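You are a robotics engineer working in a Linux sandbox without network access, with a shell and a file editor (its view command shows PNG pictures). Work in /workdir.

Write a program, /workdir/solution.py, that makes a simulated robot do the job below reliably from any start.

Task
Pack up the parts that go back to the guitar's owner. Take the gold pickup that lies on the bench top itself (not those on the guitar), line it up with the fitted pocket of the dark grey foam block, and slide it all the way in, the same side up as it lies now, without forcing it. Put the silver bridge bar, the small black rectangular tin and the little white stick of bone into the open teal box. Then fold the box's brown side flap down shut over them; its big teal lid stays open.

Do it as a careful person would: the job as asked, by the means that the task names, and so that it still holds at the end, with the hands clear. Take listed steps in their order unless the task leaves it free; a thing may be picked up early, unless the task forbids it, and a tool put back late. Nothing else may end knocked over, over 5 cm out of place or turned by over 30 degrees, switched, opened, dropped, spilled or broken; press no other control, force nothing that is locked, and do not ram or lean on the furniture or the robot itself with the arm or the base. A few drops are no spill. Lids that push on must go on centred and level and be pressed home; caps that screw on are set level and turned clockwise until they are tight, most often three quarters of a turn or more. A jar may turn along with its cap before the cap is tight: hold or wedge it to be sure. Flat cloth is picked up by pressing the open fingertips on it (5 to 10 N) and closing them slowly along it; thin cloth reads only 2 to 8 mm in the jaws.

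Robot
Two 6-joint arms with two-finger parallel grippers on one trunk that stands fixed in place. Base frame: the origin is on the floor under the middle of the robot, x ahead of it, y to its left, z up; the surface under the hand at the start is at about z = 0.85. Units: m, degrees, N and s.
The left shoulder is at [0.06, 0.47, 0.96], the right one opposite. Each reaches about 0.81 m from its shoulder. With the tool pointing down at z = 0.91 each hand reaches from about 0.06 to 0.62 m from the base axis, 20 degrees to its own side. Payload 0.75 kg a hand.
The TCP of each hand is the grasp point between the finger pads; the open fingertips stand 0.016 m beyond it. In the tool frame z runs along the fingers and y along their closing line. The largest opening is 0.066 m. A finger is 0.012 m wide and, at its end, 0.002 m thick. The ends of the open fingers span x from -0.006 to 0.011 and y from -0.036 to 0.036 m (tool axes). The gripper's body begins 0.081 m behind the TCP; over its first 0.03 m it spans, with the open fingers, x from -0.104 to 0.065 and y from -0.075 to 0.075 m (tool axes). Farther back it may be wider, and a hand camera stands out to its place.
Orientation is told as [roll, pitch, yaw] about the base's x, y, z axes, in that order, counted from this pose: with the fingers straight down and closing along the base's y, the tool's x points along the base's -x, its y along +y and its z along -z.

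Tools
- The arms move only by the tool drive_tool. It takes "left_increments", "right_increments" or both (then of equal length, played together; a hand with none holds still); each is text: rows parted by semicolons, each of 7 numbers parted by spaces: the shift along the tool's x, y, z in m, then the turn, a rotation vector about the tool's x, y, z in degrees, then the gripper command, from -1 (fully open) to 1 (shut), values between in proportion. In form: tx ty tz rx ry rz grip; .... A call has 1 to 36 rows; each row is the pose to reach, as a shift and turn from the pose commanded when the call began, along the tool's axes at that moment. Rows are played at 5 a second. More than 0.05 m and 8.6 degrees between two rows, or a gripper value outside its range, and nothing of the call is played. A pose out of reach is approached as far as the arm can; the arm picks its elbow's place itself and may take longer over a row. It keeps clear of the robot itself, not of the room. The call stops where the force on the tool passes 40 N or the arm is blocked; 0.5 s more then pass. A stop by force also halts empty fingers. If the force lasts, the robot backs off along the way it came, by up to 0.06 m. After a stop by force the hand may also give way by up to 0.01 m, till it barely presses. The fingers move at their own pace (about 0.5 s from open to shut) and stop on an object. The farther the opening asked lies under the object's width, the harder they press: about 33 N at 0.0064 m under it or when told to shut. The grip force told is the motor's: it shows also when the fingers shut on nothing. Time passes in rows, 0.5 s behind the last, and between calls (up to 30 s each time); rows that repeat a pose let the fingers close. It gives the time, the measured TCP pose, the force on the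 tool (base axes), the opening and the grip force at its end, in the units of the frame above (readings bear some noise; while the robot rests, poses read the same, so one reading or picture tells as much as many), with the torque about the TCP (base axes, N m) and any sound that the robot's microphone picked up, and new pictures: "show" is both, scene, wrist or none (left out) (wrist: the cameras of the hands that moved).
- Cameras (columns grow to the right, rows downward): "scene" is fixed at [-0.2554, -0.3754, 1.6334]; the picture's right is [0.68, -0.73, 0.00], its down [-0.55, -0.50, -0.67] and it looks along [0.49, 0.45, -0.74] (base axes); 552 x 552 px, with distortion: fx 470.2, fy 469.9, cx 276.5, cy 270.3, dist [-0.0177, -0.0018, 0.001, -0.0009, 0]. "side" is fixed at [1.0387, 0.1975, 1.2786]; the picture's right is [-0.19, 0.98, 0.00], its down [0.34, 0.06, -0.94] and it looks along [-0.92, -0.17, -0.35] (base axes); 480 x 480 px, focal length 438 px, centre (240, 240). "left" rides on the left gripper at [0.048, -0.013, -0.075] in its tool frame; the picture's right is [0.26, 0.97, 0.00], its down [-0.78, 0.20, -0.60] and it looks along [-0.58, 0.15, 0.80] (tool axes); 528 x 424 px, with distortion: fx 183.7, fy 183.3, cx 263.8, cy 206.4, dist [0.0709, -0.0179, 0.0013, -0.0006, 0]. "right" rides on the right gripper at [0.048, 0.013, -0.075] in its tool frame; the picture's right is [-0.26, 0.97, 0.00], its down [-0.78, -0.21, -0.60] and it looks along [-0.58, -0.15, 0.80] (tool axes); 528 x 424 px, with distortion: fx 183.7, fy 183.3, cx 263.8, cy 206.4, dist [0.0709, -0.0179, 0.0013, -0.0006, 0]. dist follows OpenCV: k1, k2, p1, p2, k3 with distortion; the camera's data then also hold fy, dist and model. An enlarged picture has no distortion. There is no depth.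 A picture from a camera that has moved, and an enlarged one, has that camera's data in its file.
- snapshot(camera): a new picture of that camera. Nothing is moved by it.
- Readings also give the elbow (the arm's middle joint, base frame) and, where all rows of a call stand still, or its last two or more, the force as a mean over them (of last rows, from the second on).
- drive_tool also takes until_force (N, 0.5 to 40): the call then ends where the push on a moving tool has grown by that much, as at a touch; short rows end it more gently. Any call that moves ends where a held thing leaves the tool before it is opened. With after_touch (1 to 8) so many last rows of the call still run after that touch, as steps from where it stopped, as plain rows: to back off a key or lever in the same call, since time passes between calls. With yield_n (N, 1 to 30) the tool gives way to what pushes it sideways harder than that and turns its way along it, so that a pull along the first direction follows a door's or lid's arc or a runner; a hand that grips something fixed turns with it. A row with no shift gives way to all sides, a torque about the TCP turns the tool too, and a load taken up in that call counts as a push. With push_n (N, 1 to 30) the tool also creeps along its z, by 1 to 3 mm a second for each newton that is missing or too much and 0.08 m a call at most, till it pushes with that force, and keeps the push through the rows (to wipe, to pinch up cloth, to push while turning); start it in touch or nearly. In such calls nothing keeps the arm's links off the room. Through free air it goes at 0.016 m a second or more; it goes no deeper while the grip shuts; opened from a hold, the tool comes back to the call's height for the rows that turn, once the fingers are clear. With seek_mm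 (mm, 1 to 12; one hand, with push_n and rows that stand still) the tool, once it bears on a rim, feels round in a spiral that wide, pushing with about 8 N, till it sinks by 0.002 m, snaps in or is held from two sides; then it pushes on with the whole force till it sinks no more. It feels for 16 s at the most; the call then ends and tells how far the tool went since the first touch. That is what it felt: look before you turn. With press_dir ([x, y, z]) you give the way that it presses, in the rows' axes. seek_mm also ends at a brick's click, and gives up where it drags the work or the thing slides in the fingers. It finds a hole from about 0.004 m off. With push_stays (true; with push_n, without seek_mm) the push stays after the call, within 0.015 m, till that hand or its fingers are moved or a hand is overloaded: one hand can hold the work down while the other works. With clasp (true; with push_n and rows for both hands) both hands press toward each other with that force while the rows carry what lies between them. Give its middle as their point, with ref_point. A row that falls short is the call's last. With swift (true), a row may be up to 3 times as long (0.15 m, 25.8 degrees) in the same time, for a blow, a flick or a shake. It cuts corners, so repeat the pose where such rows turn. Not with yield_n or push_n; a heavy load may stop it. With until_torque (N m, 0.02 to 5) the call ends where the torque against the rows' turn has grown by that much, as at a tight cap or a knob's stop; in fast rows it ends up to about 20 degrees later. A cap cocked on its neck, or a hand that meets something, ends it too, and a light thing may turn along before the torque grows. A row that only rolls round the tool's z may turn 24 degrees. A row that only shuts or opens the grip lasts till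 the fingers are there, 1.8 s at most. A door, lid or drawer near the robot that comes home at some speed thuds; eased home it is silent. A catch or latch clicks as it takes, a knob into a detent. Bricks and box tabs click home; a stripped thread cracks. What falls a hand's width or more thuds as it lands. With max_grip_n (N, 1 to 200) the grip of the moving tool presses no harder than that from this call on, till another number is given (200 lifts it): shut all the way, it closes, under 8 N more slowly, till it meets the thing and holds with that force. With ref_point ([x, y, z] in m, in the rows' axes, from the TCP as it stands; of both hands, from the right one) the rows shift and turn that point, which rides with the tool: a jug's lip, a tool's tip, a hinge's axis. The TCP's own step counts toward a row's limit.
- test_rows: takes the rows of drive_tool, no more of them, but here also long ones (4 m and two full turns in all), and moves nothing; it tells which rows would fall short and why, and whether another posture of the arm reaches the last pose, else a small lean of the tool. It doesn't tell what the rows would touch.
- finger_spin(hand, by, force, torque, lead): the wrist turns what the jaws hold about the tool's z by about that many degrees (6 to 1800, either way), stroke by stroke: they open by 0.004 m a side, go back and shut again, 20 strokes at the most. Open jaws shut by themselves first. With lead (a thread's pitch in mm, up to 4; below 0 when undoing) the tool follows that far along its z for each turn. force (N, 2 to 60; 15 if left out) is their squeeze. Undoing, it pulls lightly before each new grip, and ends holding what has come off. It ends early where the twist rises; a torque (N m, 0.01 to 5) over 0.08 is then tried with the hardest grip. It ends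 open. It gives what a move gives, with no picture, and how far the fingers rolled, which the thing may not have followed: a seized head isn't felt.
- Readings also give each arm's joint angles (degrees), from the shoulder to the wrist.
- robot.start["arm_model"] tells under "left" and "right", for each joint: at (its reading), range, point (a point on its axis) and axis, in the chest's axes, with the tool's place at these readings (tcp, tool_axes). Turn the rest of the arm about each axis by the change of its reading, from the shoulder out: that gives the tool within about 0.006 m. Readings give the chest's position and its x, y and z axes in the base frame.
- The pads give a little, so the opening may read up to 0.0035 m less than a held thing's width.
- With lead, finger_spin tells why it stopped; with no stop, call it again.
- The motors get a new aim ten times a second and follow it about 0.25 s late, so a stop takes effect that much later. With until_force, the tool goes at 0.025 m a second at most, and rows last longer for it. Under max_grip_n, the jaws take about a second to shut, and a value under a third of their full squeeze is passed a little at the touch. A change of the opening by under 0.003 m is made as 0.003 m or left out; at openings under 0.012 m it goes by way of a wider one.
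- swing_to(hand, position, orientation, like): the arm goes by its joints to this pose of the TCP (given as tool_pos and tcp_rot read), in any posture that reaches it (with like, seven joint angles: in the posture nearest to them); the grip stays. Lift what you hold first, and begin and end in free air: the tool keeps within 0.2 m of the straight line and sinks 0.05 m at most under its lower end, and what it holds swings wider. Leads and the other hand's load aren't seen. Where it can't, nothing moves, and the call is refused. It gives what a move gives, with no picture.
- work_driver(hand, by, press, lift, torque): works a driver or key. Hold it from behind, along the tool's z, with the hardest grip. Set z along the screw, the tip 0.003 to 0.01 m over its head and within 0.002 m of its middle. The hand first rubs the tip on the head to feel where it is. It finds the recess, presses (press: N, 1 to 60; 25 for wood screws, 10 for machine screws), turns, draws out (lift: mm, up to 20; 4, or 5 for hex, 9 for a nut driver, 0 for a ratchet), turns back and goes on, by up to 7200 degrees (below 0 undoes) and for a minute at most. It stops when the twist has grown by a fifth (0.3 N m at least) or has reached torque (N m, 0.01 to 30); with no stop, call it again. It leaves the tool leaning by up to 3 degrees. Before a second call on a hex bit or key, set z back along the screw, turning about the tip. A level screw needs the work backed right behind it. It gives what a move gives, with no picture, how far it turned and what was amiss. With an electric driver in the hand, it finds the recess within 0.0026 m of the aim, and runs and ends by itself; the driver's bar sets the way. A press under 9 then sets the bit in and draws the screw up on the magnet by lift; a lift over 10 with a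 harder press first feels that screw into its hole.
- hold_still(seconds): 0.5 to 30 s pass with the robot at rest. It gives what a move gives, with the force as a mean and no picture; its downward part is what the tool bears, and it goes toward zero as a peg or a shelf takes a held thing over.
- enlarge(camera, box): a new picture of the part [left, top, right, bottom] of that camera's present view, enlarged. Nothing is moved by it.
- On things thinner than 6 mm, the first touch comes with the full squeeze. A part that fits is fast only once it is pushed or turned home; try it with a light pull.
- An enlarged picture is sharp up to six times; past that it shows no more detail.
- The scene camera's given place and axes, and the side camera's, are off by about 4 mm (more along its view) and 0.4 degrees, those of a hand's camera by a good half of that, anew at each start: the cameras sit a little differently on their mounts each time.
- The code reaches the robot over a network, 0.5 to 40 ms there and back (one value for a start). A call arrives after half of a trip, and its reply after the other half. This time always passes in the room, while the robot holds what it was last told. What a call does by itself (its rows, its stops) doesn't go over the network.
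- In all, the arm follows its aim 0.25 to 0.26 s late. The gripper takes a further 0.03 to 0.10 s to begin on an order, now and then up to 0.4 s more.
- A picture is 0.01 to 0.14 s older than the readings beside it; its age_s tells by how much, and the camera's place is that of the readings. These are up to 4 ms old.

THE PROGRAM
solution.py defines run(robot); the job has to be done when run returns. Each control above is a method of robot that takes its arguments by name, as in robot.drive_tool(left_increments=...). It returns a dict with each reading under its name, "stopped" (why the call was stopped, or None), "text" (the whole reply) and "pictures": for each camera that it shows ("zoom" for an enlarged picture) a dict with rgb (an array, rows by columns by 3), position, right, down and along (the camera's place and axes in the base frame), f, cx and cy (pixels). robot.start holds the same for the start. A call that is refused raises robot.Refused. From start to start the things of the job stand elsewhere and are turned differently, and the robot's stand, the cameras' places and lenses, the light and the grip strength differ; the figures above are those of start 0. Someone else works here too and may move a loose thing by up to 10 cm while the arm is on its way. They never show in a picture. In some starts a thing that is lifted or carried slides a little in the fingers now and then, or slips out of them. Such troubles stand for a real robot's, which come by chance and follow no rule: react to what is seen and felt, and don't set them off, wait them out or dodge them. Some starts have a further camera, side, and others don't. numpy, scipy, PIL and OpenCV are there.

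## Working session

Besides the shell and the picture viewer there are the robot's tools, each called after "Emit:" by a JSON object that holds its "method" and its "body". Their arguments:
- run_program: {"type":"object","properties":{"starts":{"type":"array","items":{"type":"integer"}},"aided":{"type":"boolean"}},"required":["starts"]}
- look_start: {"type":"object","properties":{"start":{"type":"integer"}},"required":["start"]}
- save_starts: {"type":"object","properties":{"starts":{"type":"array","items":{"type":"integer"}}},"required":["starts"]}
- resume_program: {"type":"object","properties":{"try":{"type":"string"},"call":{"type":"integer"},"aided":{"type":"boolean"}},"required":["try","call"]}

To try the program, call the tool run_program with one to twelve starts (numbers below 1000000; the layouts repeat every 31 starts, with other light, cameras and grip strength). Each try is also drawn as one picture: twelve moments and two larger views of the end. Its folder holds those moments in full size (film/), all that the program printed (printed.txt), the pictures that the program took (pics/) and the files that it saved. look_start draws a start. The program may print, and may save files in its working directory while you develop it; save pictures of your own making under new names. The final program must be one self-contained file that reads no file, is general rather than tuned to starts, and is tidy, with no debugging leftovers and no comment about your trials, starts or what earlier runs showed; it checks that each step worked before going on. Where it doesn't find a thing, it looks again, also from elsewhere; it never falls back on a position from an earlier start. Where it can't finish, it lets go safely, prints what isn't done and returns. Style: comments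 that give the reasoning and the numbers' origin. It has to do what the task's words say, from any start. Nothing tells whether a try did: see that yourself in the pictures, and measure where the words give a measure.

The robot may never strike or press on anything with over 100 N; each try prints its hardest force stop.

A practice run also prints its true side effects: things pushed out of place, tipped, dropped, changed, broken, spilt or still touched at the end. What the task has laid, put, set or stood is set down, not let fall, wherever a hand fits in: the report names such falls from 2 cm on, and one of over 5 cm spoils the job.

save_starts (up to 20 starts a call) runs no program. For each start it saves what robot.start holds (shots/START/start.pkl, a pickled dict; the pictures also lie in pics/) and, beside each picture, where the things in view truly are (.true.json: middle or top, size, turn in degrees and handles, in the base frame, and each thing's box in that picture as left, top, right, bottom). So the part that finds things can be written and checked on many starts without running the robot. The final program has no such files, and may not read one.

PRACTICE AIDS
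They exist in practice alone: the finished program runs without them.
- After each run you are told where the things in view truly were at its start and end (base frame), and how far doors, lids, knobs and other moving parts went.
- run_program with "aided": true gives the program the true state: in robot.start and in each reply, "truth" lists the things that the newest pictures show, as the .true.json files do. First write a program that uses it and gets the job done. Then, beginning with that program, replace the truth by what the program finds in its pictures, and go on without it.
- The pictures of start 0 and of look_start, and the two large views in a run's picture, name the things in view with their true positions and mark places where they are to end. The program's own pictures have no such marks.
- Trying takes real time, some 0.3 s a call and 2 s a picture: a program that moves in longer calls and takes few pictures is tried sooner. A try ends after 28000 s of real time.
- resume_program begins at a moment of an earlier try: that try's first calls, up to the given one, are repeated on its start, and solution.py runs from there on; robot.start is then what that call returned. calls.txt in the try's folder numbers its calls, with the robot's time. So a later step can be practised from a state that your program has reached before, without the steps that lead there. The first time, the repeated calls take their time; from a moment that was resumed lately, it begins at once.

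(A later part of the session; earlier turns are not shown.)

```bash
cd /workdir; mkdir -p dev tmp; cat > dev/summ.py <<'E'
import json,glob,pickle,os,sys
import numpy as np
for s in range(40):
    if not os.path.exists(f'shots/{s}'): continue
    d=pickle.load(open(f'shots/{s}/start.pkl','rb'))
    T={}
    for f in glob.glob(f'shots/{s}/pics/*.true.json'):
        for t in json.load(open(f))['things']:
            T[(t['name'],'top' in t)]=t
    def g(n,top=False):
        t=T.get((n,top))
        if t is None: return 'NONE'
        c=t.get('centre',t.get('top'))
        return f"({c[0]:.3f},{c[1]:.3f},{c[2]:.3f}) {t.get('yaw',t.get('now')):6.0f}"
    print(s,'side' in d['pictures'],d['left_tool_pos'],d['right_tool_pos'],d['chest position'],d['pictures']['scene']['position'], d['pictures']['scene']['f'],d['pictures']['scene']['rgb'].shape,d['pictures']['left']['f'],d['pictures']['left']['rgb'].shape)
    print('   PU',g('new neck pickup'),'| foam',g('foam tray'),'| pocket',g('foam tray pocket',True),'| box',g('pickup box'),'| flap',g('box flap'),'| lid',g('box lid'))
    print('   BR',g('nickel guitar bridge'),'| tin',g('pick tin'),'| bone',g('bone nut blank'))
    print('   ',[T[k]['size'] for k in [('new neck pickup',False),('foam tray',False),('foam tray pocket',True),('pickup box',False),('nickel guitar bridge',False),('pick tin',False),('bone nut blank',False)] if k in T])
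E
python3 dev/summ.py
```

```text
0 True [0.2807, 0.0746, 1.0947] [0.3516, -0.2272, 1.0669] [0.0, -0.0, 0.9597] [-0.2554 -0.3754  1.6334] 470.2 (552, 552, 3) 183.7 (424, 528, 3)
   PU (0.253,0.374,0.865)     49 | foam (0.387,0.229,0.862)    -59 | pocket (0.384,0.226,0.854)    -59 | box (0.289,-0.027,0.878)    157 | flap (0.365,-0.059,0.932)    126 | lid (0.248,-0.121,0.974)    118
   BR (0.252,-0.301,0.857)   -176 | tin (0.375,-0.262,0.854)    -57 | bone (0.410,-0.191,0.854)     82
    [[0.085, 0.037, 0.03], [0.111, 0.126, 0.025], [0.072, 0.039], [0.13, 0.134, 0.056], [0.084, 0.012, 0.014], [0.044, 0.03, 0.009], [0.043, 0.005, 0.008]]
1 True [0.271, 0.1028, 1.0668] [0.2911, -0.2019, 1.1207] [0.0, -0.0001, 0.9602] [0.8407 0.1001 1.693 ] 454.0 (552, 552, 3) 183.7 (424, 528, 3)
   PU (0.298,0.399,0.865)     63 | foam (0.341,0.169,0.862)   -145 | pocket (0.338,0.171,0.854)   -145 | box (0.391,-0.040,0.878)    -12 | flap (0.310,-0.023,0.932)    126 | lid (0.413,0.061,0.974)    118
   BR (0.262,-0.156,0.857)     96 | tin (0.402,-0.279,0.854)   -133 | bone (0.342,-0.334,0.854)   -139
    [[0.085, 0.037, 0.03], [0.111, 0.126, 0.025], [0.072, 0.039], [0.13, 0.134, 0.056], [0.084, 0.012, 0.014], [0.044, 0.03, 0.009], [0.043, 0.005, 0.008]]
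2 True [0.2891, 0.0256, 1.0653] [0.2752, -0.2233, 1.1618] [0.0, -0.0001, 0.96] [0.9167 0.1825 1.5961] 570.3 (552, 552, 3) 183.7 (424, 528, 3)
   PU (0.313,0.280,0.865)    -53 | foam (0.351,0.117,0.862)   -127 | pocket (0.348,0.118,0.854)   -127 | box (0.341,-0.050,0.878)     90 | flap (0.342,-0.133,0.932)    126 | lid (0.239,-0.051,0.974)    118
   BR (0.334,-0.249,0.857)    -88 | tin (0.489,-0.204,0.854)    -25 | bone (0.345,-0.325,0.854)     21
    [[0.085, 0.037, 0.03], [0.111, 0.126, 0.025], [0.072, 0.039], [0.13, 0.134, 0.056], [0.084, 0.012, 0.014], [0.044, 0.03, 0.009], [0.043, 0.005, 0.008]]
3 True [0.2853, 0.0527, 1.0653] [0.2825, -0.2141, 1.1508] [-0.0001, 0.0, 0.9598] [0.9956 0.0459 1.9803] 731.3 (552, 552, 3) 183.7 (424, 528, 3)
   PU (0.256,0.257,0.865)    105 | foam (0.266,0.095,0.862)    -20 | pocket (0.266,0.091,0.854)    -20 | box (0.417,-0.070,0.878)    -90 | flap (0.416,0.013,0.932)    126 | lid (0.519,-0.070,0.974)    118
   BR (0.302,-0.191,0.857)     62 | tin (0.440,-0.278,0.854)     76 | bone (0.392,-0.338,0.854)     97
    [[0.085, 0.037, 0.03], [0.111, 0.126, 0.025], [0.072, 0.039], [0.13, 0.134, 0.056], [0.084, 0.012, 0.014], [0.044, 0.03, 0.009], [0.043, 0.005, 0.008]]
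4 True [0.2741, 0.0957, 1.0663] [0.2733, -0.0958, 1.0661] [-0.0, 0.0001, 0.9599] [ 0.8986 -0.0835  1.6052] 463.2 (552, 552, 3) 183.7 (424, 528, 3)
   PU (0.248,0.404,0.865)     49 | foam (0.291,0.284,0.862)    -86 | pocket (0.288,0.283,0.854)    -86 | box (0.370,0.044,0.878)     43 | flap (0.310,-0.013,0.932)    126 | lid (0.300,0.119,0.974)    118
   BR (0.287,-0.323,0.857)   -124 | tin (0.409,-0.212,0.854)   -113 | bone (0.397,-0.266,0.854)   -157
    [[0.085, 0.037, 0.03], [0.111, 0.126, 0.025], [0.072, 0.039], [0.13, 0.134, 0.056], [0.084, 0.012, 0.014], [0.044, 0.03, 0.009], [0.043, 0.005, 0.008]]
5 True [0.2818, 0.0703, 1.0898] [0.298, -0.1918, 1.1227] [-0.0001, 0.0002, 0.9602] [0.9316 0.2533 1.5658] 479.8 (552, 552, 3) 183.7 (424, 528, 3)
   PU (0.398,0.344,0.865)    -67 | foam (0.311,0.197,0.862)    -59 | pocket (0.308,0.194,0.854)    -59 | box (0.319,-0.092,0.878)     68 | flap (0.288,-0.169,0.932)    126 | lid (0.224,-0.054,0.974)    118
   BR (0.338,-0.240,0.857)     96 | tin (0.388,-0.218,0.854)     31 | bone (0.420,-0.329,0.854)     35
    [[0.085, 0.037, 0.03], [0.111, 0.126, 0.025], [0.072, 0.039], [0.13, 0.134, 0.056], [0.084, 0.012, 0.014], [0.044, 0.03, 0.009], [0.043, 0.005, 0.008]]
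6 True [0.2793, 0.0796, 1.0661] [0.3112, -0.1694, 1.0678] [0.0002, -0.0001, 0.9599] [ 0.9823 -0.2879  1.5554] 544.8 (552, 552, 3) 183.7 (424, 528, 3)
   PU (0.443,0.421,0.865)    -21 | foam (0.397,0.164,0.862)   -100 | pocket (0.393,0.163,0.854)   -100 | box (0.443,-0.050,0.878)     -3 | flap (0.360,-0.047,0.932)    126 | lid (0.448,0.052,0.974)    118
   BR (0.308,-0.183,0.857)   -168 | tin (0.460,-0.260,0.854)     97 | bone (0.517,-0.306,0.854)    -23
    [[0.085, 0.037, 0.03], [0.111, 0.126, 0.025], [0.072, 0.039], [0.13, 0.134, 0.056], [0.084, 0.012, 0.014], [0.044, 0.03, 0.009], [0.043, 0.005, 0.008]]
7 True [0.2898, 0.0178, 1.0649] [0.3229, -0.2663, 1.0679] [0.0001, -0.0, 0.96] [0.7623 0.3412 1.7272] 661.1 (552, 552, 3) 183.7 (424, 528, 3)
   PU (0.405,0.253,0.865)     32 | foam (0.410,0.118,0.862)    156 | pocket (0.410,0.122,0.854)    156 | box (0.413,-0.082,0.878)     64 | flap (0.377,-0.157,0.932)    126 | lid (0.321,-0.037,0.974)    118
   BR (0.423,-0.329,0.857)     44 | tin (0.440,-0.212,0.854)    -13 | bone (0.506,-0.445,0.854)     15
    [[0.085, 0.037, 0.03], [0.111, 0.126, 0.025], [0.072, 0.039], [0.13, 0.134, 0.056], [0.084, 0.012, 0.014], [0.044, 0.03, 0.009], [0.043, 0.005, 0.008]]
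8 True [0.2741, 0.0953, 1.067] [0.2714, -0.1027, 1.0669] [-0.0001, -0.0, 0.96] [ 0.7486 -0.4825  1.6766] 521.6 (552, 552, 3) 183.7 (424, 528, 3)
   PU (0.287,0.367,0.865)     84 | foam (0.326,0.240,0.862)     -9 | pocket (0.326,0.236,0.854)     -9 | box (0.371,-0.010,0.878)   -121 | flap (0.412,0.061,0.932)    126 | lid (0.459,-0.063,0.974)    118
   BR (0.423,-0.272,0.857)    -86 | tin (0.498,-0.360,0.854)    -86 | bone (0.467,-0.193,0.854)     35
    [[0.085, 0.037, 0.03], [0.111, 0.126, 0.025], [0.072, 0.039], [0.13, 0.134, 0.056], [0.084, 0.012, 0.014], [0.044, 0.03, 0.009], [0.043, 0.005, 0.008]]
9 True [0.2796, 0.0768, 1.09] [0.3197, -0.1516, 1.067] [0.0001, -0.0002, 0.9601] [ 0.8691 -0.3176  1.54  ] 528.7 (552, 552, 3) 183.7 (424, 528, 3)
   PU (0.332,0.492,0.865)    155 | foam (0.355,0.153,0.862)   -115 | pocket (0.351,0.154,0.854)   -115 | box (0.282,-0.062,0.878)   -160 | flap (0.359,-0.034,0.932)    126 | lid (0.316,-0.158,0.974)    118
   BR (0.320,-0.202,0.857)   -166 | tin (0.434,-0.188,0.854)   -166 | bone (0.411,-0.254,0.854)   -121
    [[0.085, 0.037, 0.03], [0.111, 0.126, 0.025], [0.072, 0.039], [0.13, 0.134, 0.056], [0.084, 0.012, 0.014], [0.044, 0.03, 0.009], [0.043, 0.005, 0.008]]
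10 True [0.2901, 0.0128, 1.0654] [0.3091, -0.2823, 1.1638] [-0.0001, 0.0, 0.9601] [-0.1962 -0.3587  1.7053] 695.0 (552, 552, 3) 183.7 (424, 528, 3)
   PU (0.374,0.277,0.865)    127 | foam (0.322,0.115,0.862)    -80 | pocket (0.319,0.113,0.854)    -80 | box (0.371,-0.062,0.878)    109 | flap (0.398,-0.140,0.932)    126 | lid (0.274,-0.096,0.974)    118
   BR (0.293,-0.261,0.857)    -87 | tin (0.366,-0.301,0.854)     26 | bone (0.465,-0.331,0.854)    100
    [[0.085, 0.037, 0.03], [0.111, 0.126, 0.025], [0.072, 0.039], [0.13, 0.134, 0.056], [0.084, 0.012, 0.014], [0.044, 0.03, 0.009], [0.043, 0.005, 0.008]]
11 True [0.2834, 0.0629, 1.0661] [0.3029, -0.1842, 1.1188] [-0.0, -0.0, 0.9598] [ 0.7455 -0.3968  1.735 ] 503.4 (552, 552, 3) 183.7 (424, 528, 3)
   PU (0.418,0.422,0.865)     16 | foam (0.321,0.162,0.862)     63 | pocket (0.325,0.161,0.854)     63 | box (0.404,-0.103,0.878)    132 | flap (0.459,-0.164,0.932)    126 | lid (0.327,-0.171,0.974)    118
   BR (0.373,-0.357,0.857)   -100 | tin (0.463,-0.273,0.854)    -50 | bone (0.470,-0.363,0.854)    111
    [[0.085, 0.037, 0.03], [0.111, 0.126, 0.025], [0.072, 0.039], [0.13, 0.134, 0.056], [0.084, 0.012, 0.014], [0.044, 0.03, 0.009], [0.043, 0.005, 0.008]]
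12 True [0.2865, 0.0468, 1.0653] [0.281, -0.3105, 1.1472] [0.0001, 0.0001, 0.9599] [ 0.7432 -0.5534  1.6539] 544.5 (552, 552, 3) 183.7 (424, 528, 3)
   PU (0.266,0.209,0.865)     17 | foam (0.360,0.079,0.862)     25 | pocket (0.362,0.076,0.854)     25 | box (0.374,-0.117,0.878)   -166 | flap (0.454,-0.097,0.932)    126 | lid (0.398,-0.217,0.974)    118
   BR (0.273,-0.310,0.857)   -113 | tin (0.403,-0.288,0.854)   -137 | bone (0.451,-0.456,0.854)    148
    [[0.085, 0.037, 0.03], [0.111, 0.126, 0.025], [0.072, 0.039], [0.13, 0.134, 0.056], [0.084, 0.012, 0.014], [0.044, 0.03, 0.009], [0.043, 0.005, 0.008]]
13 True [0.2887, 0.0338, 1.0656] [0.3046, -0.2874, 1.1138] [-0.0002, 0.0, 0.96] [ 0.9949 -0.4609  1.9978] 731.3 (552, 552, 3) 183.7 (424, 528, 3)
   PU (0.430,0.276,0.865)   -119 | foam (0.420,0.046,0.862)    112 | pocket (0.423,0.048,0.854)    112 | box (0.326,-0.129,0.878)   -172 | flap (0.408,-0.117,0.932)    126 | lid (0.341,-0.231,0.974)    118
   BR (0.447,-0.222,0.857)    132 | tin (0.468,-0.414,0.854)     -2 | bone (0.449,-0.325,0.854)    -39
    [[0.085, 0.037, 0.03], [0.111, 0.126, 0.025], [0.072, 0.039], [0.13, 0.134, 0.056], [0.084, 0.012, 0.014], [0.044, 0.03, 0.009], [0.043, 0.005, 0.008]]
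14 True [0.2842, 0.0572, 1.0662] [0.3374, -0.2472, 1.0679] [0.0001, 0.0, 0.96] [0.743  0.5568 1.5674] 543.2 (552, 552, 3) 183.7 (424, 528, 3)
   PU (0.458,0.344,0.865)   -103 | foam (0.437,0.124,0.862)     30 | pocket (0.440,0.121,0.854)     30 | box (0.348,-0.051,0.878)     11 | flap (0.267,-0.067,0.932)    126 | lid (0.329,0.050,0.974)    118
   BR (0.369,-0.258,0.857)     25 | tin (0.481,-0.165,0.854)     -2 | bone (0.433,-0.349,0.854)    162
    [[0.085, 0.037, 0.03], [0.111, 0.126, 0.025], [0.072, 0.039], [0.13, 0.134, 0.056], [0.084, 0.012, 0.014], [0.044, 0.03, 0.009], [0.043, 0.005, 0.008]]
15 True [0.2876, 0.0336, 1.0657] [0.2998, -0.2925, 1.1564] [0.0001, 0.0002, 0.96] [1.2484 0.2255 1.8026] 681.0 (552, 552, 3) 183.7 (424, 528, 3)
   PU (0.298,0.310,0.865)    -74 | foam (0.380,0.158,0.862)     66 | pocket (0.384,0.157,0.854)     66 | box (0.311,-0.153,0.878)   -144 | flap (0.377,-0.104,0.932)    126 | lid (0.371,-0.236,0.974)    118
   BR (0.344,-0.308,0.857)   -141 | tin (0.427,-0.367,0.854)   -163 | bone (0.389,-0.443,0.854)   -148
    [[0.085, 0.037, 0.03], [0.111, 0.126, 0.025], [0.072, 0.039], [0.13, 0.134, 0.056], [0.084, 0.012, 0.014], [0.044, 0.03, 0.009], [0.043, 0.005, 0.008]]
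16 True [0.2858, 0.0495, 1.0651] [0.359, -0.266, 1.0678] [-0.0, -0.0001, 0.9601] [0.7226 0.3121 1.8121] 442.4 (552, 552, 3) 183.7 (424, 528, 3)
   PU (0.297,0.397,0.865)    -24 | foam (0.299,0.153,0.862)   -138 | pocket (0.296,0.155,0.854)   -138 | box (0.384,-0.073,0.878)    -75 | flap (0.361,0.006,0.932)    126 | lid (0.482,-0.046,0.974)    118
   BR (0.298,-0.349,0.857)    147 | tin (0.416,-0.213,0.854)   -173 | bone (0.462,-0.400,0.854)    101
    [[0.085, 0.037, 0.03], [0.111, 0.126, 0.025], [0.072, 0.039], [0.13, 0.134, 0.056], [0.084, 0.012, 0.014], [0.044, 0.03, 0.009], [0.043, 0.005, 0.008]]
17 True [0.3172, 0.1575, 1.0664] [0.3127, -0.1666, 1.0674] [-0.0001, 0.0001, 0.9599] [ 0.6609 -0.2835  1.7258] 538.5 (552, 552, 3) 183.7 (424, 528, 3)
   PU (0.455,0.395,0.865)    -90 | foam (0.424,0.188,0.862)     50 | pocket (0.427,0.187,0.854)     50 | box (0.467,-0.020,0.878)    -90 | flap (0.466,0.063,0.932)    126 | lid (0.569,-0.020,0.974)    118
   BR (0.412,-0.152,0.857)    -66 | tin (0.481,-0.193,0.854)    -44 | bone (0.415,-0.260,0.854)     -1
    [[0.085, 0.037, 0.03], [0.111, 0.126, 0.025], [0.072, 0.039], [0.13, 0.134, 0.056], [0.084, 0.012, 0.014], [0.044, 0.03, 0.009], [0.043, 0.005, 0.008]]
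18 True [0.2704, 0.1049, 1.0667] [0.2649, -0.1182, 1.1143] [-0.0001, -0.0001, 0.9598] [0.9541 0.272  1.5778] 461.7 (552, 552, 3) 183.7 (424, 528, 3)
   PU (0.429,0.387,0.865)   -121 | foam (0.337,0.168,0.862)    -79 | pocket (0.334,0.166,0.854)    -79 | box (0.385,-0.066,0.878)    -97 | flap (0.395,0.016,0.932)    126 | lid (0.487,-0.079,0.974)    118
   BR (0.260,-0.102,0.857)     92 | tin (0.446,-0.281,0.854)   -116 | bone (0.409,-0.385,0.854)    114
    [[0.085, 0.037, 0.03], [0.111, 0.126, 0.025], [0.072, 0.039], [0.13, 0.134, 0.056], [0.084, 0.012, 0.014], [0.044, 0.03, 0.009], [0.043, 0.005, 0.008]]
19 True [0.2652, 0.118, 1.0675] [0.2648, -0.1185, 1.0674] [0.0, 0.0, 0.9597] [1.0036 0.1943 1.9634] 715.4 (552, 552, 3) 183.7 (424, 528, 3)
   PU (0.412,0.344,0.865)    -13 | foam (0.406,0.203,0.862)    -87 | pocket (0.402,0.202,0.854)    -87 | box (0.321,0.012,0.878)   -163 | flap (0.400,0.037,0.932)    126 | lid (0.352,-0.086,0.974)    118
   BR (0.274,-0.201,0.857)      9 | tin (0.419,-0.233,0.854)   -110 | bone (0.358,-0.331,0.854)     55
    [[0.085, 0.037, 0.03], [0.111, 0.126, 0.025], [0.072, 0.039], [0.13, 0.134, 0.056], [0.084, 0.012, 0.014], [0.044, 0.03, 0.009], [0.043, 0.005, 0.008]]
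20 True [0.287, 0.0418, 1.0656] [0.333, -0.2533, 1.0889] [-0.0, -0.0002, 0.9601] [ 0.9464 -0.0276  1.6557] 443.0 (552, 552, 3) 183.7 (424, 528, 3)
   PU (0.410,0.394,0.865)    157 | foam (0.302,0.060,0.862)   -173 | pocket (0.301,0.063,0.854)   -173 | box (0.390,-0.123,0.878)    105 | flap (0.412,-0.203,0.932)    126 | lid (0.291,-0.150,0.974)    118
   BR (0.289,-0.317,0.857)    178 | tin (0.448,-0.309,0.854)   -167 | bone (0.392,-0.361,0.854)    118
    [[0.085, 0.037, 0.03], [0.111, 0.126, 0.025], [0.072, 0.039], [0.13, 0.134, 0.056], [0.084, 0.012, 0.014], [0.044, 0.03, 0.009], [0.043, 0.005, 0.008]]
21 True [0.3097, 0.1717, 1.067] [0.2714, -0.1027, 1.0669] [0.0001, 0.0002, 0.9598] [0.6584 0.5025 1.7436] 462.6 (552, 552, 3) 183.7 (424, 528, 3)
   PU (0.319,0.411,0.865)     90 | foam (0.368,0.180,0.862)    147 | pocket (0.369,0.184,0.854)    147 | box (0.467,-0.020,0.878)    -90 | flap (0.466,0.063,0.932)    126 | lid (0.569,-0.020,0.974)    118
   BR (0.355,-0.065,0.857)   -125 | tin (0.449,-0.316,0.854)     23 | bone (0.392,-0.230,0.854)    108
    [[0.085, 0.037, 0.03], [0.111, 0.126, 0.025], [0.072, 0.039], [0.13, 0.134, 0.056], [0.084, 0.012, 0.014], [0.044, 0.03, 0.009], [0.043, 0.005, 0.008]]
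22 True [0.2694, 0.1083, 1.0932] [0.2779, -0.0831, 1.0672] [-0.0, -0.0, 0.9602] [ 0.8116 -0.0452  1.7596] 488.5 (552, 552, 3) 183.7 (424, 528, 3)
   PU (0.348,0.414,0.865)   -114 | foam (0.338,0.210,0.862)    -30 | pocket (0.337,0.206,0.854)    -30 | box (0.406,0.039,0.878)    -93 | flap (0.410,0.122,0.932)    126 | lid (0.508,0.034,0.974)    118
   BR (0.277,-0.128,0.857)   -102 | tin (0.473,-0.268,0.854)     13 | bone (0.362,-0.261,0.854)   -154
    [[0.085, 0.037, 0.03], [0.111, 0.126, 0.025], [0.072, 0.039], [0.13, 0.134, 0.056], [0.084, 0.012, 0.014], [0.044, 0.03, 0.009], [0.043, 0.005, 0.008]]
23 True [0.2848, 0.0578, 1.0655] [0.3939, -0.2725, 1.0673] [0.0001, 0.0, 0.9601] [ 1.2136 -0.5113  1.6492] 731.3 (552, 552, 3) 183.7 (424, 528, 3)
   PU (0.249,0.351,0.865)   -108 | foam (0.331,0.161,0.862)     29 | pocket (0.334,0.158,0.854)     29 | box (0.351,-0.003,0.878)     93 | flap (0.356,-0.085,0.932)    126 | lid (0.249,-0.008,0.974)    118
   BR (0.336,-0.153,0.857)    -97 | tin (0.433,-0.291,0.854)    119 | bone (0.380,-0.391,0.854)    -78
    [[0.085, 0.037, 0.03], [0.111, 0.126, 0.025], [0.072, 0.039], [0.13, 0.134, 0.056], [0.084, 0.012, 0.014], [0.044, 0.03, 0.009], [0.043, 0.005, 0.008]]
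24 True [0.2801, 0.0766, 1.0666] [0.3115, -0.1698, 1.0673] [0.0001, -0.0, 0.96] [0.6616 0.405  1.6649] 639.2 (552, 552, 3) 183.7 (424, 528, 3)
   PU (0.261,0.300,0.865)    169 | foam (0.279,0.171,0.862)    -37 | pocket (0.278,0.168,0.854)    -37 | box (0.349,-0.037,0.878)    101 | flap (0.366,-0.118,0.932)    126 | lid (0.249,-0.057,0.974)    118
   BR (0.349,-0.266,0.857)    -57 | tin (0.433,-0.164,0.854)      6 | bone (0.269,-0.304,0.854)    127
    [[0.085, 0.037, 0.03], [0.111, 0.126, 0.025], [0.072, 0.039], [0.13, 0.134, 0.056], [0.084, 0.012, 0.014], [0.044, 0.03, 0.009], [0.043, 0.005, 0.008]]
25 True [0.2871, 0.0439, 1.0657] [0.2907, -0.2021, 1.129] [0.0001, -0.0, 0.96] [0.6565 0.2908 1.6773] 624.2 (552, 552, 3) 183.7 (424, 528, 3)
   PU (0.274,0.238,0.865)     93 | foam (0.377,0.209,0.862)    166 | pocket (0.377,0.213,0.854)    166 | box (0.323,-0.081,0.878)    -51 | flap (0.271,-0.017,0.932)    126 | lid (0.403,-0.016,0.974)    118
   BR (0.259,-0.254,0.857)    -13 | tin (0.375,-0.225,0.854)     84 | bone (0.272,-0.384,0.854)    120
    [[0.085, 0.037, 0.03], [0.111, 0.126, 0.025], [0.072, 0.039], [0.13, 0.134, 0.056], [0.084, 0.012, 0.014], [0.044, 0.03, 0.009], [0.043, 0.005, 0.008]]
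26 True [0.2891, 0.026, 1.065] [0.396, -0.322, 1.0676] [-0.0001, -0.0, 0.9599] [ 0.9283 -0.0312  1.6172] 454.0 (552, 552, 3) 183.7 (424, 528, 3)
   PU (0.408,0.362,0.865)    -57 | foam (0.272,0.151,0.862)    136 | pocket (0.274,0.154,0.854)    136 | box (0.321,-0.127,0.878)   -166 | flap (0.401,-0.107,0.932)    126 | lid (0.345,-0.227,0.974)    118
   BR (0.295,-0.311,0.857)    168 | tin (0.408,-0.271,0.854)   -157 | bone (0.305,-0.370,0.854)     63
    [[0.085, 0.037, 0.03], [0.111, 0.126, 0.025], [0.072, 0.039], [0.13, 0.134, 0.056], [0.084, 0.012, 0.014], [0.044, 0.03, 0.009], [0.043, 0.005, 0.008]]
27 True [0.2876, 0.0386, 1.066] [0.3521, -0.2262, 1.0672] [0.0002, 0.0, 0.96] [-0.211  -0.6495  1.507 ] 490.5 (552, 552, 3) 183.7 (424, 528, 3)
   PU (0.250,0.276,0.865)   -172 | foam (0.346,0.136,0.862)    -16 | pocket (0.346,0.132,0.854)    -16 | box (0.311,-0.065,0.878)   -147 | flap (0.381,-0.020,0.932)    126 | lid (0.367,-0.151,0.974)    118
   BR (0.268,-0.243,0.857)    -26 | tin (0.436,-0.332,0.854)     83 | bone (0.392,-0.388,0.854)     83
    [[0.085, 0.037, 0.03], [0.111, 0.126, 0.025], [0.072, 0.039], [0.13, 0.134, 0.056], [0.084, 0.012, 0.014], [0.044, 0.03, 0.009], [0.043, 0.005, 0.008]]
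28 True [0.2706, 0.1052, 1.067] [0.2729, -0.0982, 1.0962] [0.0, -0.0001, 0.96] [ 0.8429 -0.0123  1.75  ] 526.1 (552, 552, 3) 183.7 (424, 528, 3)
   PU (0.470,0.426,0.865)     94 | foam (0.398,0.164,0.862)   -137 | pocket (0.395,0.166,0.854)   -137 | box (0.422,-0.052,0.878)    -96 | flap (0.429,0.031,0.932)    126 | lid (0.524,-0.061,0.974)    118
   BR (0.283,-0.067,0.857)    -59 | tin (0.468,-0.164,0.854)     49 | bone (0.502,-0.263,0.854)     97
    [[0.085, 0.037, 0.03], [0.111, 0.126, 0.025], [0.072, 0.039], [0.13, 0.134, 0.056], [0.084, 0.012, 0.014], [0.044, 0.03, 0.009], [0.043, 0.005, 0.008]]
29 True [0.2778, 0.0836, 1.0668] [0.2689, -0.1087, 1.0666] [0.0001, 0.0, 0.96] [ 0.9171 -0.3732  1.9708] 731.3 (552, 552, 3) 183.7 (424, 528, 3)
   PU (0.244,0.343,0.865)   -127 | foam (0.309,0.164,0.862)     91 | pocket (0.313,0.165,0.854)     91 | box (0.351,-0.029,0.878)   -107 | flap (0.374,0.050,0.932)    126 | lid (0.449,-0.059,0.974)    118
   BR (0.236,-0.184,0.857)    -67 | tin (0.393,-0.155,0.854)    178 | bone (0.278,-0.378,0.854)   -109
    [[0.085, 0.037, 0.03], [0.111, 0.126, 0.025], [0.072, 0.039], [0.13, 0.134, 0.056], [0.084, 0.012, 0.014], [0.044, 0.03, 0.009], [0.043, 0.005, 0.008]]
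30 True [0.3859, 0.6332, 1.0482] [0.3295, -0.2577, 1.1011] [-0.0, -0.0, 0.96] [1.0195 0.2437 1.6573] 385.0 (552, 552, 3) 183.7 (424, 528, 3)
   PU (0.379,0.415,0.865)    110 | foam NONE | pocket (0.313,0.100,0.854)    -65 | box (0.341,-0.102,0.878)     91 | flap (0.342,-0.184,0.932)    126 | lid (0.239,-0.103,0.974)    118
   BR (0.308,-0.309,0.857)    -22 | tin (0.403,-0.326,0.854)    146 | bone (0.359,-0.247,0.854)      8
    [[0.085, 0.037, 0.03], [0.072, 0.039], [0.13, 0.134, 0.056], [0.084, 0.012, 0.014], [0.044, 0.03, 0.009], [0.043, 0.005, 0.008]]
31 True [0.279, 0.0804, 1.0661] [0.3481, -0.2323, 1.0667] [-0.0, 0.0001, 0.9599] [0.8182 0.3207 1.6021] 523.0 (552, 552, 3) 183.7 (424, 528, 3)
   PU (0.253,0.374,0.865)     49 | foam (0.387,0.229,0.862)    -59 | pocket (0.384,0.226,0.854)    -59 | box (0.289,-0.027,0.878)    157 | flap (0.365,-0.059,0.932)    126 | lid (0.248,-0.121,0.974)    118
   BR (0.252,-0.301,0.857)   -176 | tin (0.375,-0.262,0.854)    -57 | bone (0.410,-0.191,0.854)     82
    [[0.085, 0.037, 0.03], [0.111, 0.126, 0.025], [0.072, 0.039], [0.13, 0.134, 0.056], [0.084, 0.012, 0.014], [0.044, 0.03, 0.009], [0.043, 0.005, 0.008]]
32 True [0.2811, 0.0726, 1.066] [0.3027, -0.1841, 1.1069] [-0.0003, -0.0001, 0.96] [0.7575 0.1792 1.7457] 456.2 (552, 552, 3) 183.7 (424, 528, 3)
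   PU (0.298,0.399,0.865)     63 | foam (0.341,0.169,0.862)   -145 | pocket (0.338,0.171,0.854)   -145 | box (0.391,-0.040,0.878)    -12 | flap (0.310,-0.023,0.932)    126 | lid (0.413,0.061,0.974)    118
   BR (0.262,-0.156,0.857)     96 | tin (0.402,-0.279,0.854)   -133 | bone (0.342,-0.334,0.854)   -139
    [[0.085, 0.037, 0.03], [0.111, 0.126, 0.025], [0.072, 0.039], [0.13, 0.134, 0.056], [0.084, 0.012, 0.014], [0.044, 0.03, 0.009], [0.043, 0.005, 0.008]]
33 True [0.2879, 0.0376, 1.0659] [0.3411, -0.2422, 1.0952] [-0.0001, -0.0, 0.9599] [-0.3349 -0.3845  1.4803] 497.9 (552, 552, 3) 183.7 (424, 528, 3)
   PU (0.313,0.280,0.865)    -53 | foam (0.351,0.117,0.862)   -127 | pocket (0.348,0.118,0.854)   -127 | box (0.341,-0.050,0.878)     90 | flap (0.342,-0.133,0.932)    126 | lid (0.239,-0.051,0.974)    118
   BR (0.334,-0.249,0.857)    -88 | tin (0.489,-0.204,0.854)    -25 | bone (0.345,-0.325,0.854)     21
    [[0.085, 0.037, 0.03], [0.111, 0.126, 0.025], [0.072, 0.039], [0.13, 0.134, 0.056], [0.084, 0.012, 0.014], [0.044, 0.03, 0.009], [0.043, 0.005, 0.008]]
34 True [0.2756, 0.0902, 1.0661] [0.2983, -0.1915, 1.1031] [-0.0, -0.0, 0.96] [ 0.8668 -0.4011  1.4977] 596.8 (552, 552, 3) 183.7 (424, 528, 3)
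   PU (0.256,0.257,0.865)    105 | foam (0.266,0.095,0.862)    -20 | pocket (0.266,0.091,0.854)    -20 | box (0.417,-0.070,0.878)    -90 | flap (0.416,0.013,0.932)    126 | lid (0.519,-0.070,0.974)    118
   BR (0.302,-0.191,0.857)     62 | tin (0.440,-0.278,0.854)     76 | bone (0.392,-0.338,0.854)     97
    [[0.085, 0.037, 0.03], [0.111, 0.126, 0.025], [0.072, 0.039], [0.13, 0.134, 0.056], [0.084, 0.012, 0.014], [0.044, 0.03, 0.009], [0.043, 0.005, 0.008]]
35 True [0.2764, 0.089, 1.0663] [0.3097, -0.1712, 1.0669] [0.0, 0.0001, 0.9601] [0.8301 0.5384 1.4655] 531.6 (552, 552, 3) 183.7 (424, 528, 3)
   PU (0.248,0.404,0.865)     49 | foam (0.292,0.284,0.862)    -86 | pocket (0.288,0.283,0.854)    -86 | box (0.370,0.044,0.878)     43 | flap (0.310,-0.013,0.932)    126 | lid (0.300,0.119,0.974)    118
   BR (0.287,-0.323,0.857)   -124 | tin (0.409,-0.212,0.854)   -113 | bone (0.397,-0.266,0.854)   -157
    [[0.085, 0.037, 0.03], [0.111, 0.126, 0.025], [0.072, 0.039], [0.13, 0.134, 0.056], [0.084, 0.012, 0.014], [0.044, 0.03, 0.009], [0.043, 0.005, 0.008]]
36 True [0.2894, 0.0186, 1.0642] [0.2775, -0.2206, 1.1602] [0.0, 0.0001, 0.96] [ 0.9878 -0.0256  1.5338] 484.5 (552, 552, 3) 183.7 (424, 528, 3)
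   PU (0.398,0.344,0.865)    -67 | foam (0.311,0.197,0.862)    -59 | pocket (0.308,0.194,0.854)    -59 | box (0.319,-0.092,0.878)     68 | flap (0.288,-0.169,0.932)    126 | lid (0.224,-0.054,0.974)    118
   BR (0.338,-0.240,0.857)     96 | tin (0.388,-0.218,0.854)     31 | bone (0.420,-0.329,0.854)     35
    [[0.085, 0.037, 0.03], [0.111, 0.126, 0.025], [0.072, 0.039], [0.13, 0.134, 0.056], [0.084, 0.012, 0.014], [0.044, 0.03, 0.009], [0.043, 0.005, 0.008]]
37 True [0.2817, 0.0699, 1.0659] [0.2631, -0.1218, 1.0918] [-0.0001, 0.0001, 0.9599] [ 1.0857 -0.0269  1.522 ] 466.8 (552, 552, 3) 183.7 (424, 528, 3)
   PU (0.443,0.421,0.865)    -21 | foam (0.397,0.164,0.862)   -100 | pocket (0.393,0.163,0.854)   -100 | box (0.443,-0.050,0.878)     -3 | flap (0.360,-0.047,0.932)    126 | lid (0.448,0.052,0.974)    118
   BR (0.308,-0.183,0.857)   -168 | tin (0.460,-0.260,0.854)     97 | bone (0.517,-0.306,0.854)    -23
    [[0.085, 0.037, 0.03], [0.111, 0.126, 0.025], [0.072, 0.039], [0.13, 0.134, 0.056], [0.084, 0.012, 0.014], [0.044, 0.03, 0.009], [0.043, 0.005, 0.008]]
38 True [0.2835, 0.0622, 1.0656] [0.2848, -0.2111, 1.1436] [0.0001, 0.0001, 0.96] [1.2437 0.2991 1.8257] 639.1 (552, 552, 3) 183.7 (424, 528, 3)
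   PU (0.405,0.253,0.865)     32 | foam (0.410,0.118,0.862)    156 | pocket (0.410,0.122,0.854)    156 | box (0.413,-0.083,0.878)     64 | flap (0.377,-0.157,0.932)    126 | lid (0.321,-0.037,0.974)    118
   BR (0.423,-0.329,0.857)     44 | tin (0.440,-0.212,0.854)    -13 | bone (0.506,-0.445,0.854)     14
    [[0.085, 0.037, 0.03], [0.111, 0.126, 0.025], [0.072, 0.039], [0.13, 0.134, 0.056], [0.084, 0.012, 0.014], [0.044, 0.03, 0.009], [0.043, 0.005, 0.008]]
39 True [0.2703, 0.106, 1.1166] [0.2693, -0.1082, 1.067] [0.0, -0.0, 0.9599] [ 0.6936 -0.4996  1.7007] 505.0 (552, 552, 3) 183.7 (424, 528, 3)
   PU (0.287,0.367,0.865)     84 | foam (0.326,0.240,0.862)     -9 | pocket (0.326,0.236,0.854)     -9 | box (0.371,-0.010,0.878)   -121 | flap (0.412,0.061,0.932)    126 | lid (0.459,-0.063,0.974)    118
   BR (0.423,-0.272,0.857)    -86 | tin (0.498,-0.360,0.854)    -86 | bone (0.467,-0.193,0.854)     35
    [[0.085, 0.037, 0.03], [0.111, 0.126, 0.025], [0.072, 0.039], [0.13, 0.134, 0.056], [0.084, 0.012, 0.014], [0.044, 0.03, 0.009], [0.043, 0.005, 0.008]]
```

```bash
cd /workdir; cat > dev/mont.py <<'E'
import pickle,sys,cv2,numpy as np
cam=sys.argv[1]; ss=[int(a) for a in sys.argv[3:]]
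ims=[]
for s in ss:
    d=pickle.load(open(f'shots/{s}/start.pkl','rb'))
    im=d['pictures'][cam]['rgb'][:,:,::-1].copy()
    cv2.putText(im,str(s),(5,20),0,0.7,(0,255,0),2)
    ims.append(im)
while len(ims)%3: ims.append(np.zeros_like(ims[0]))
cv2.imwrite(sys.argv[2],np.vstack([np.hstack(ims[i:i+3]) for i in range(0,len(ims),3)]))
E
python3 dev/mont.py scene tmp/a.png 0 1 2 3 4 5 6 7 8; python3 dev/mont.py scene tmp/b.png 9 10 11 12 13 14 15 16 30;  python3 dev/mont.py side tmp/c.png 0 1 2 3 4 5 6 7 8; python3 dev/mont.py left tmp/d.png 0 1 2 3 4 5 6 7 8
```

```text
(no output)
```

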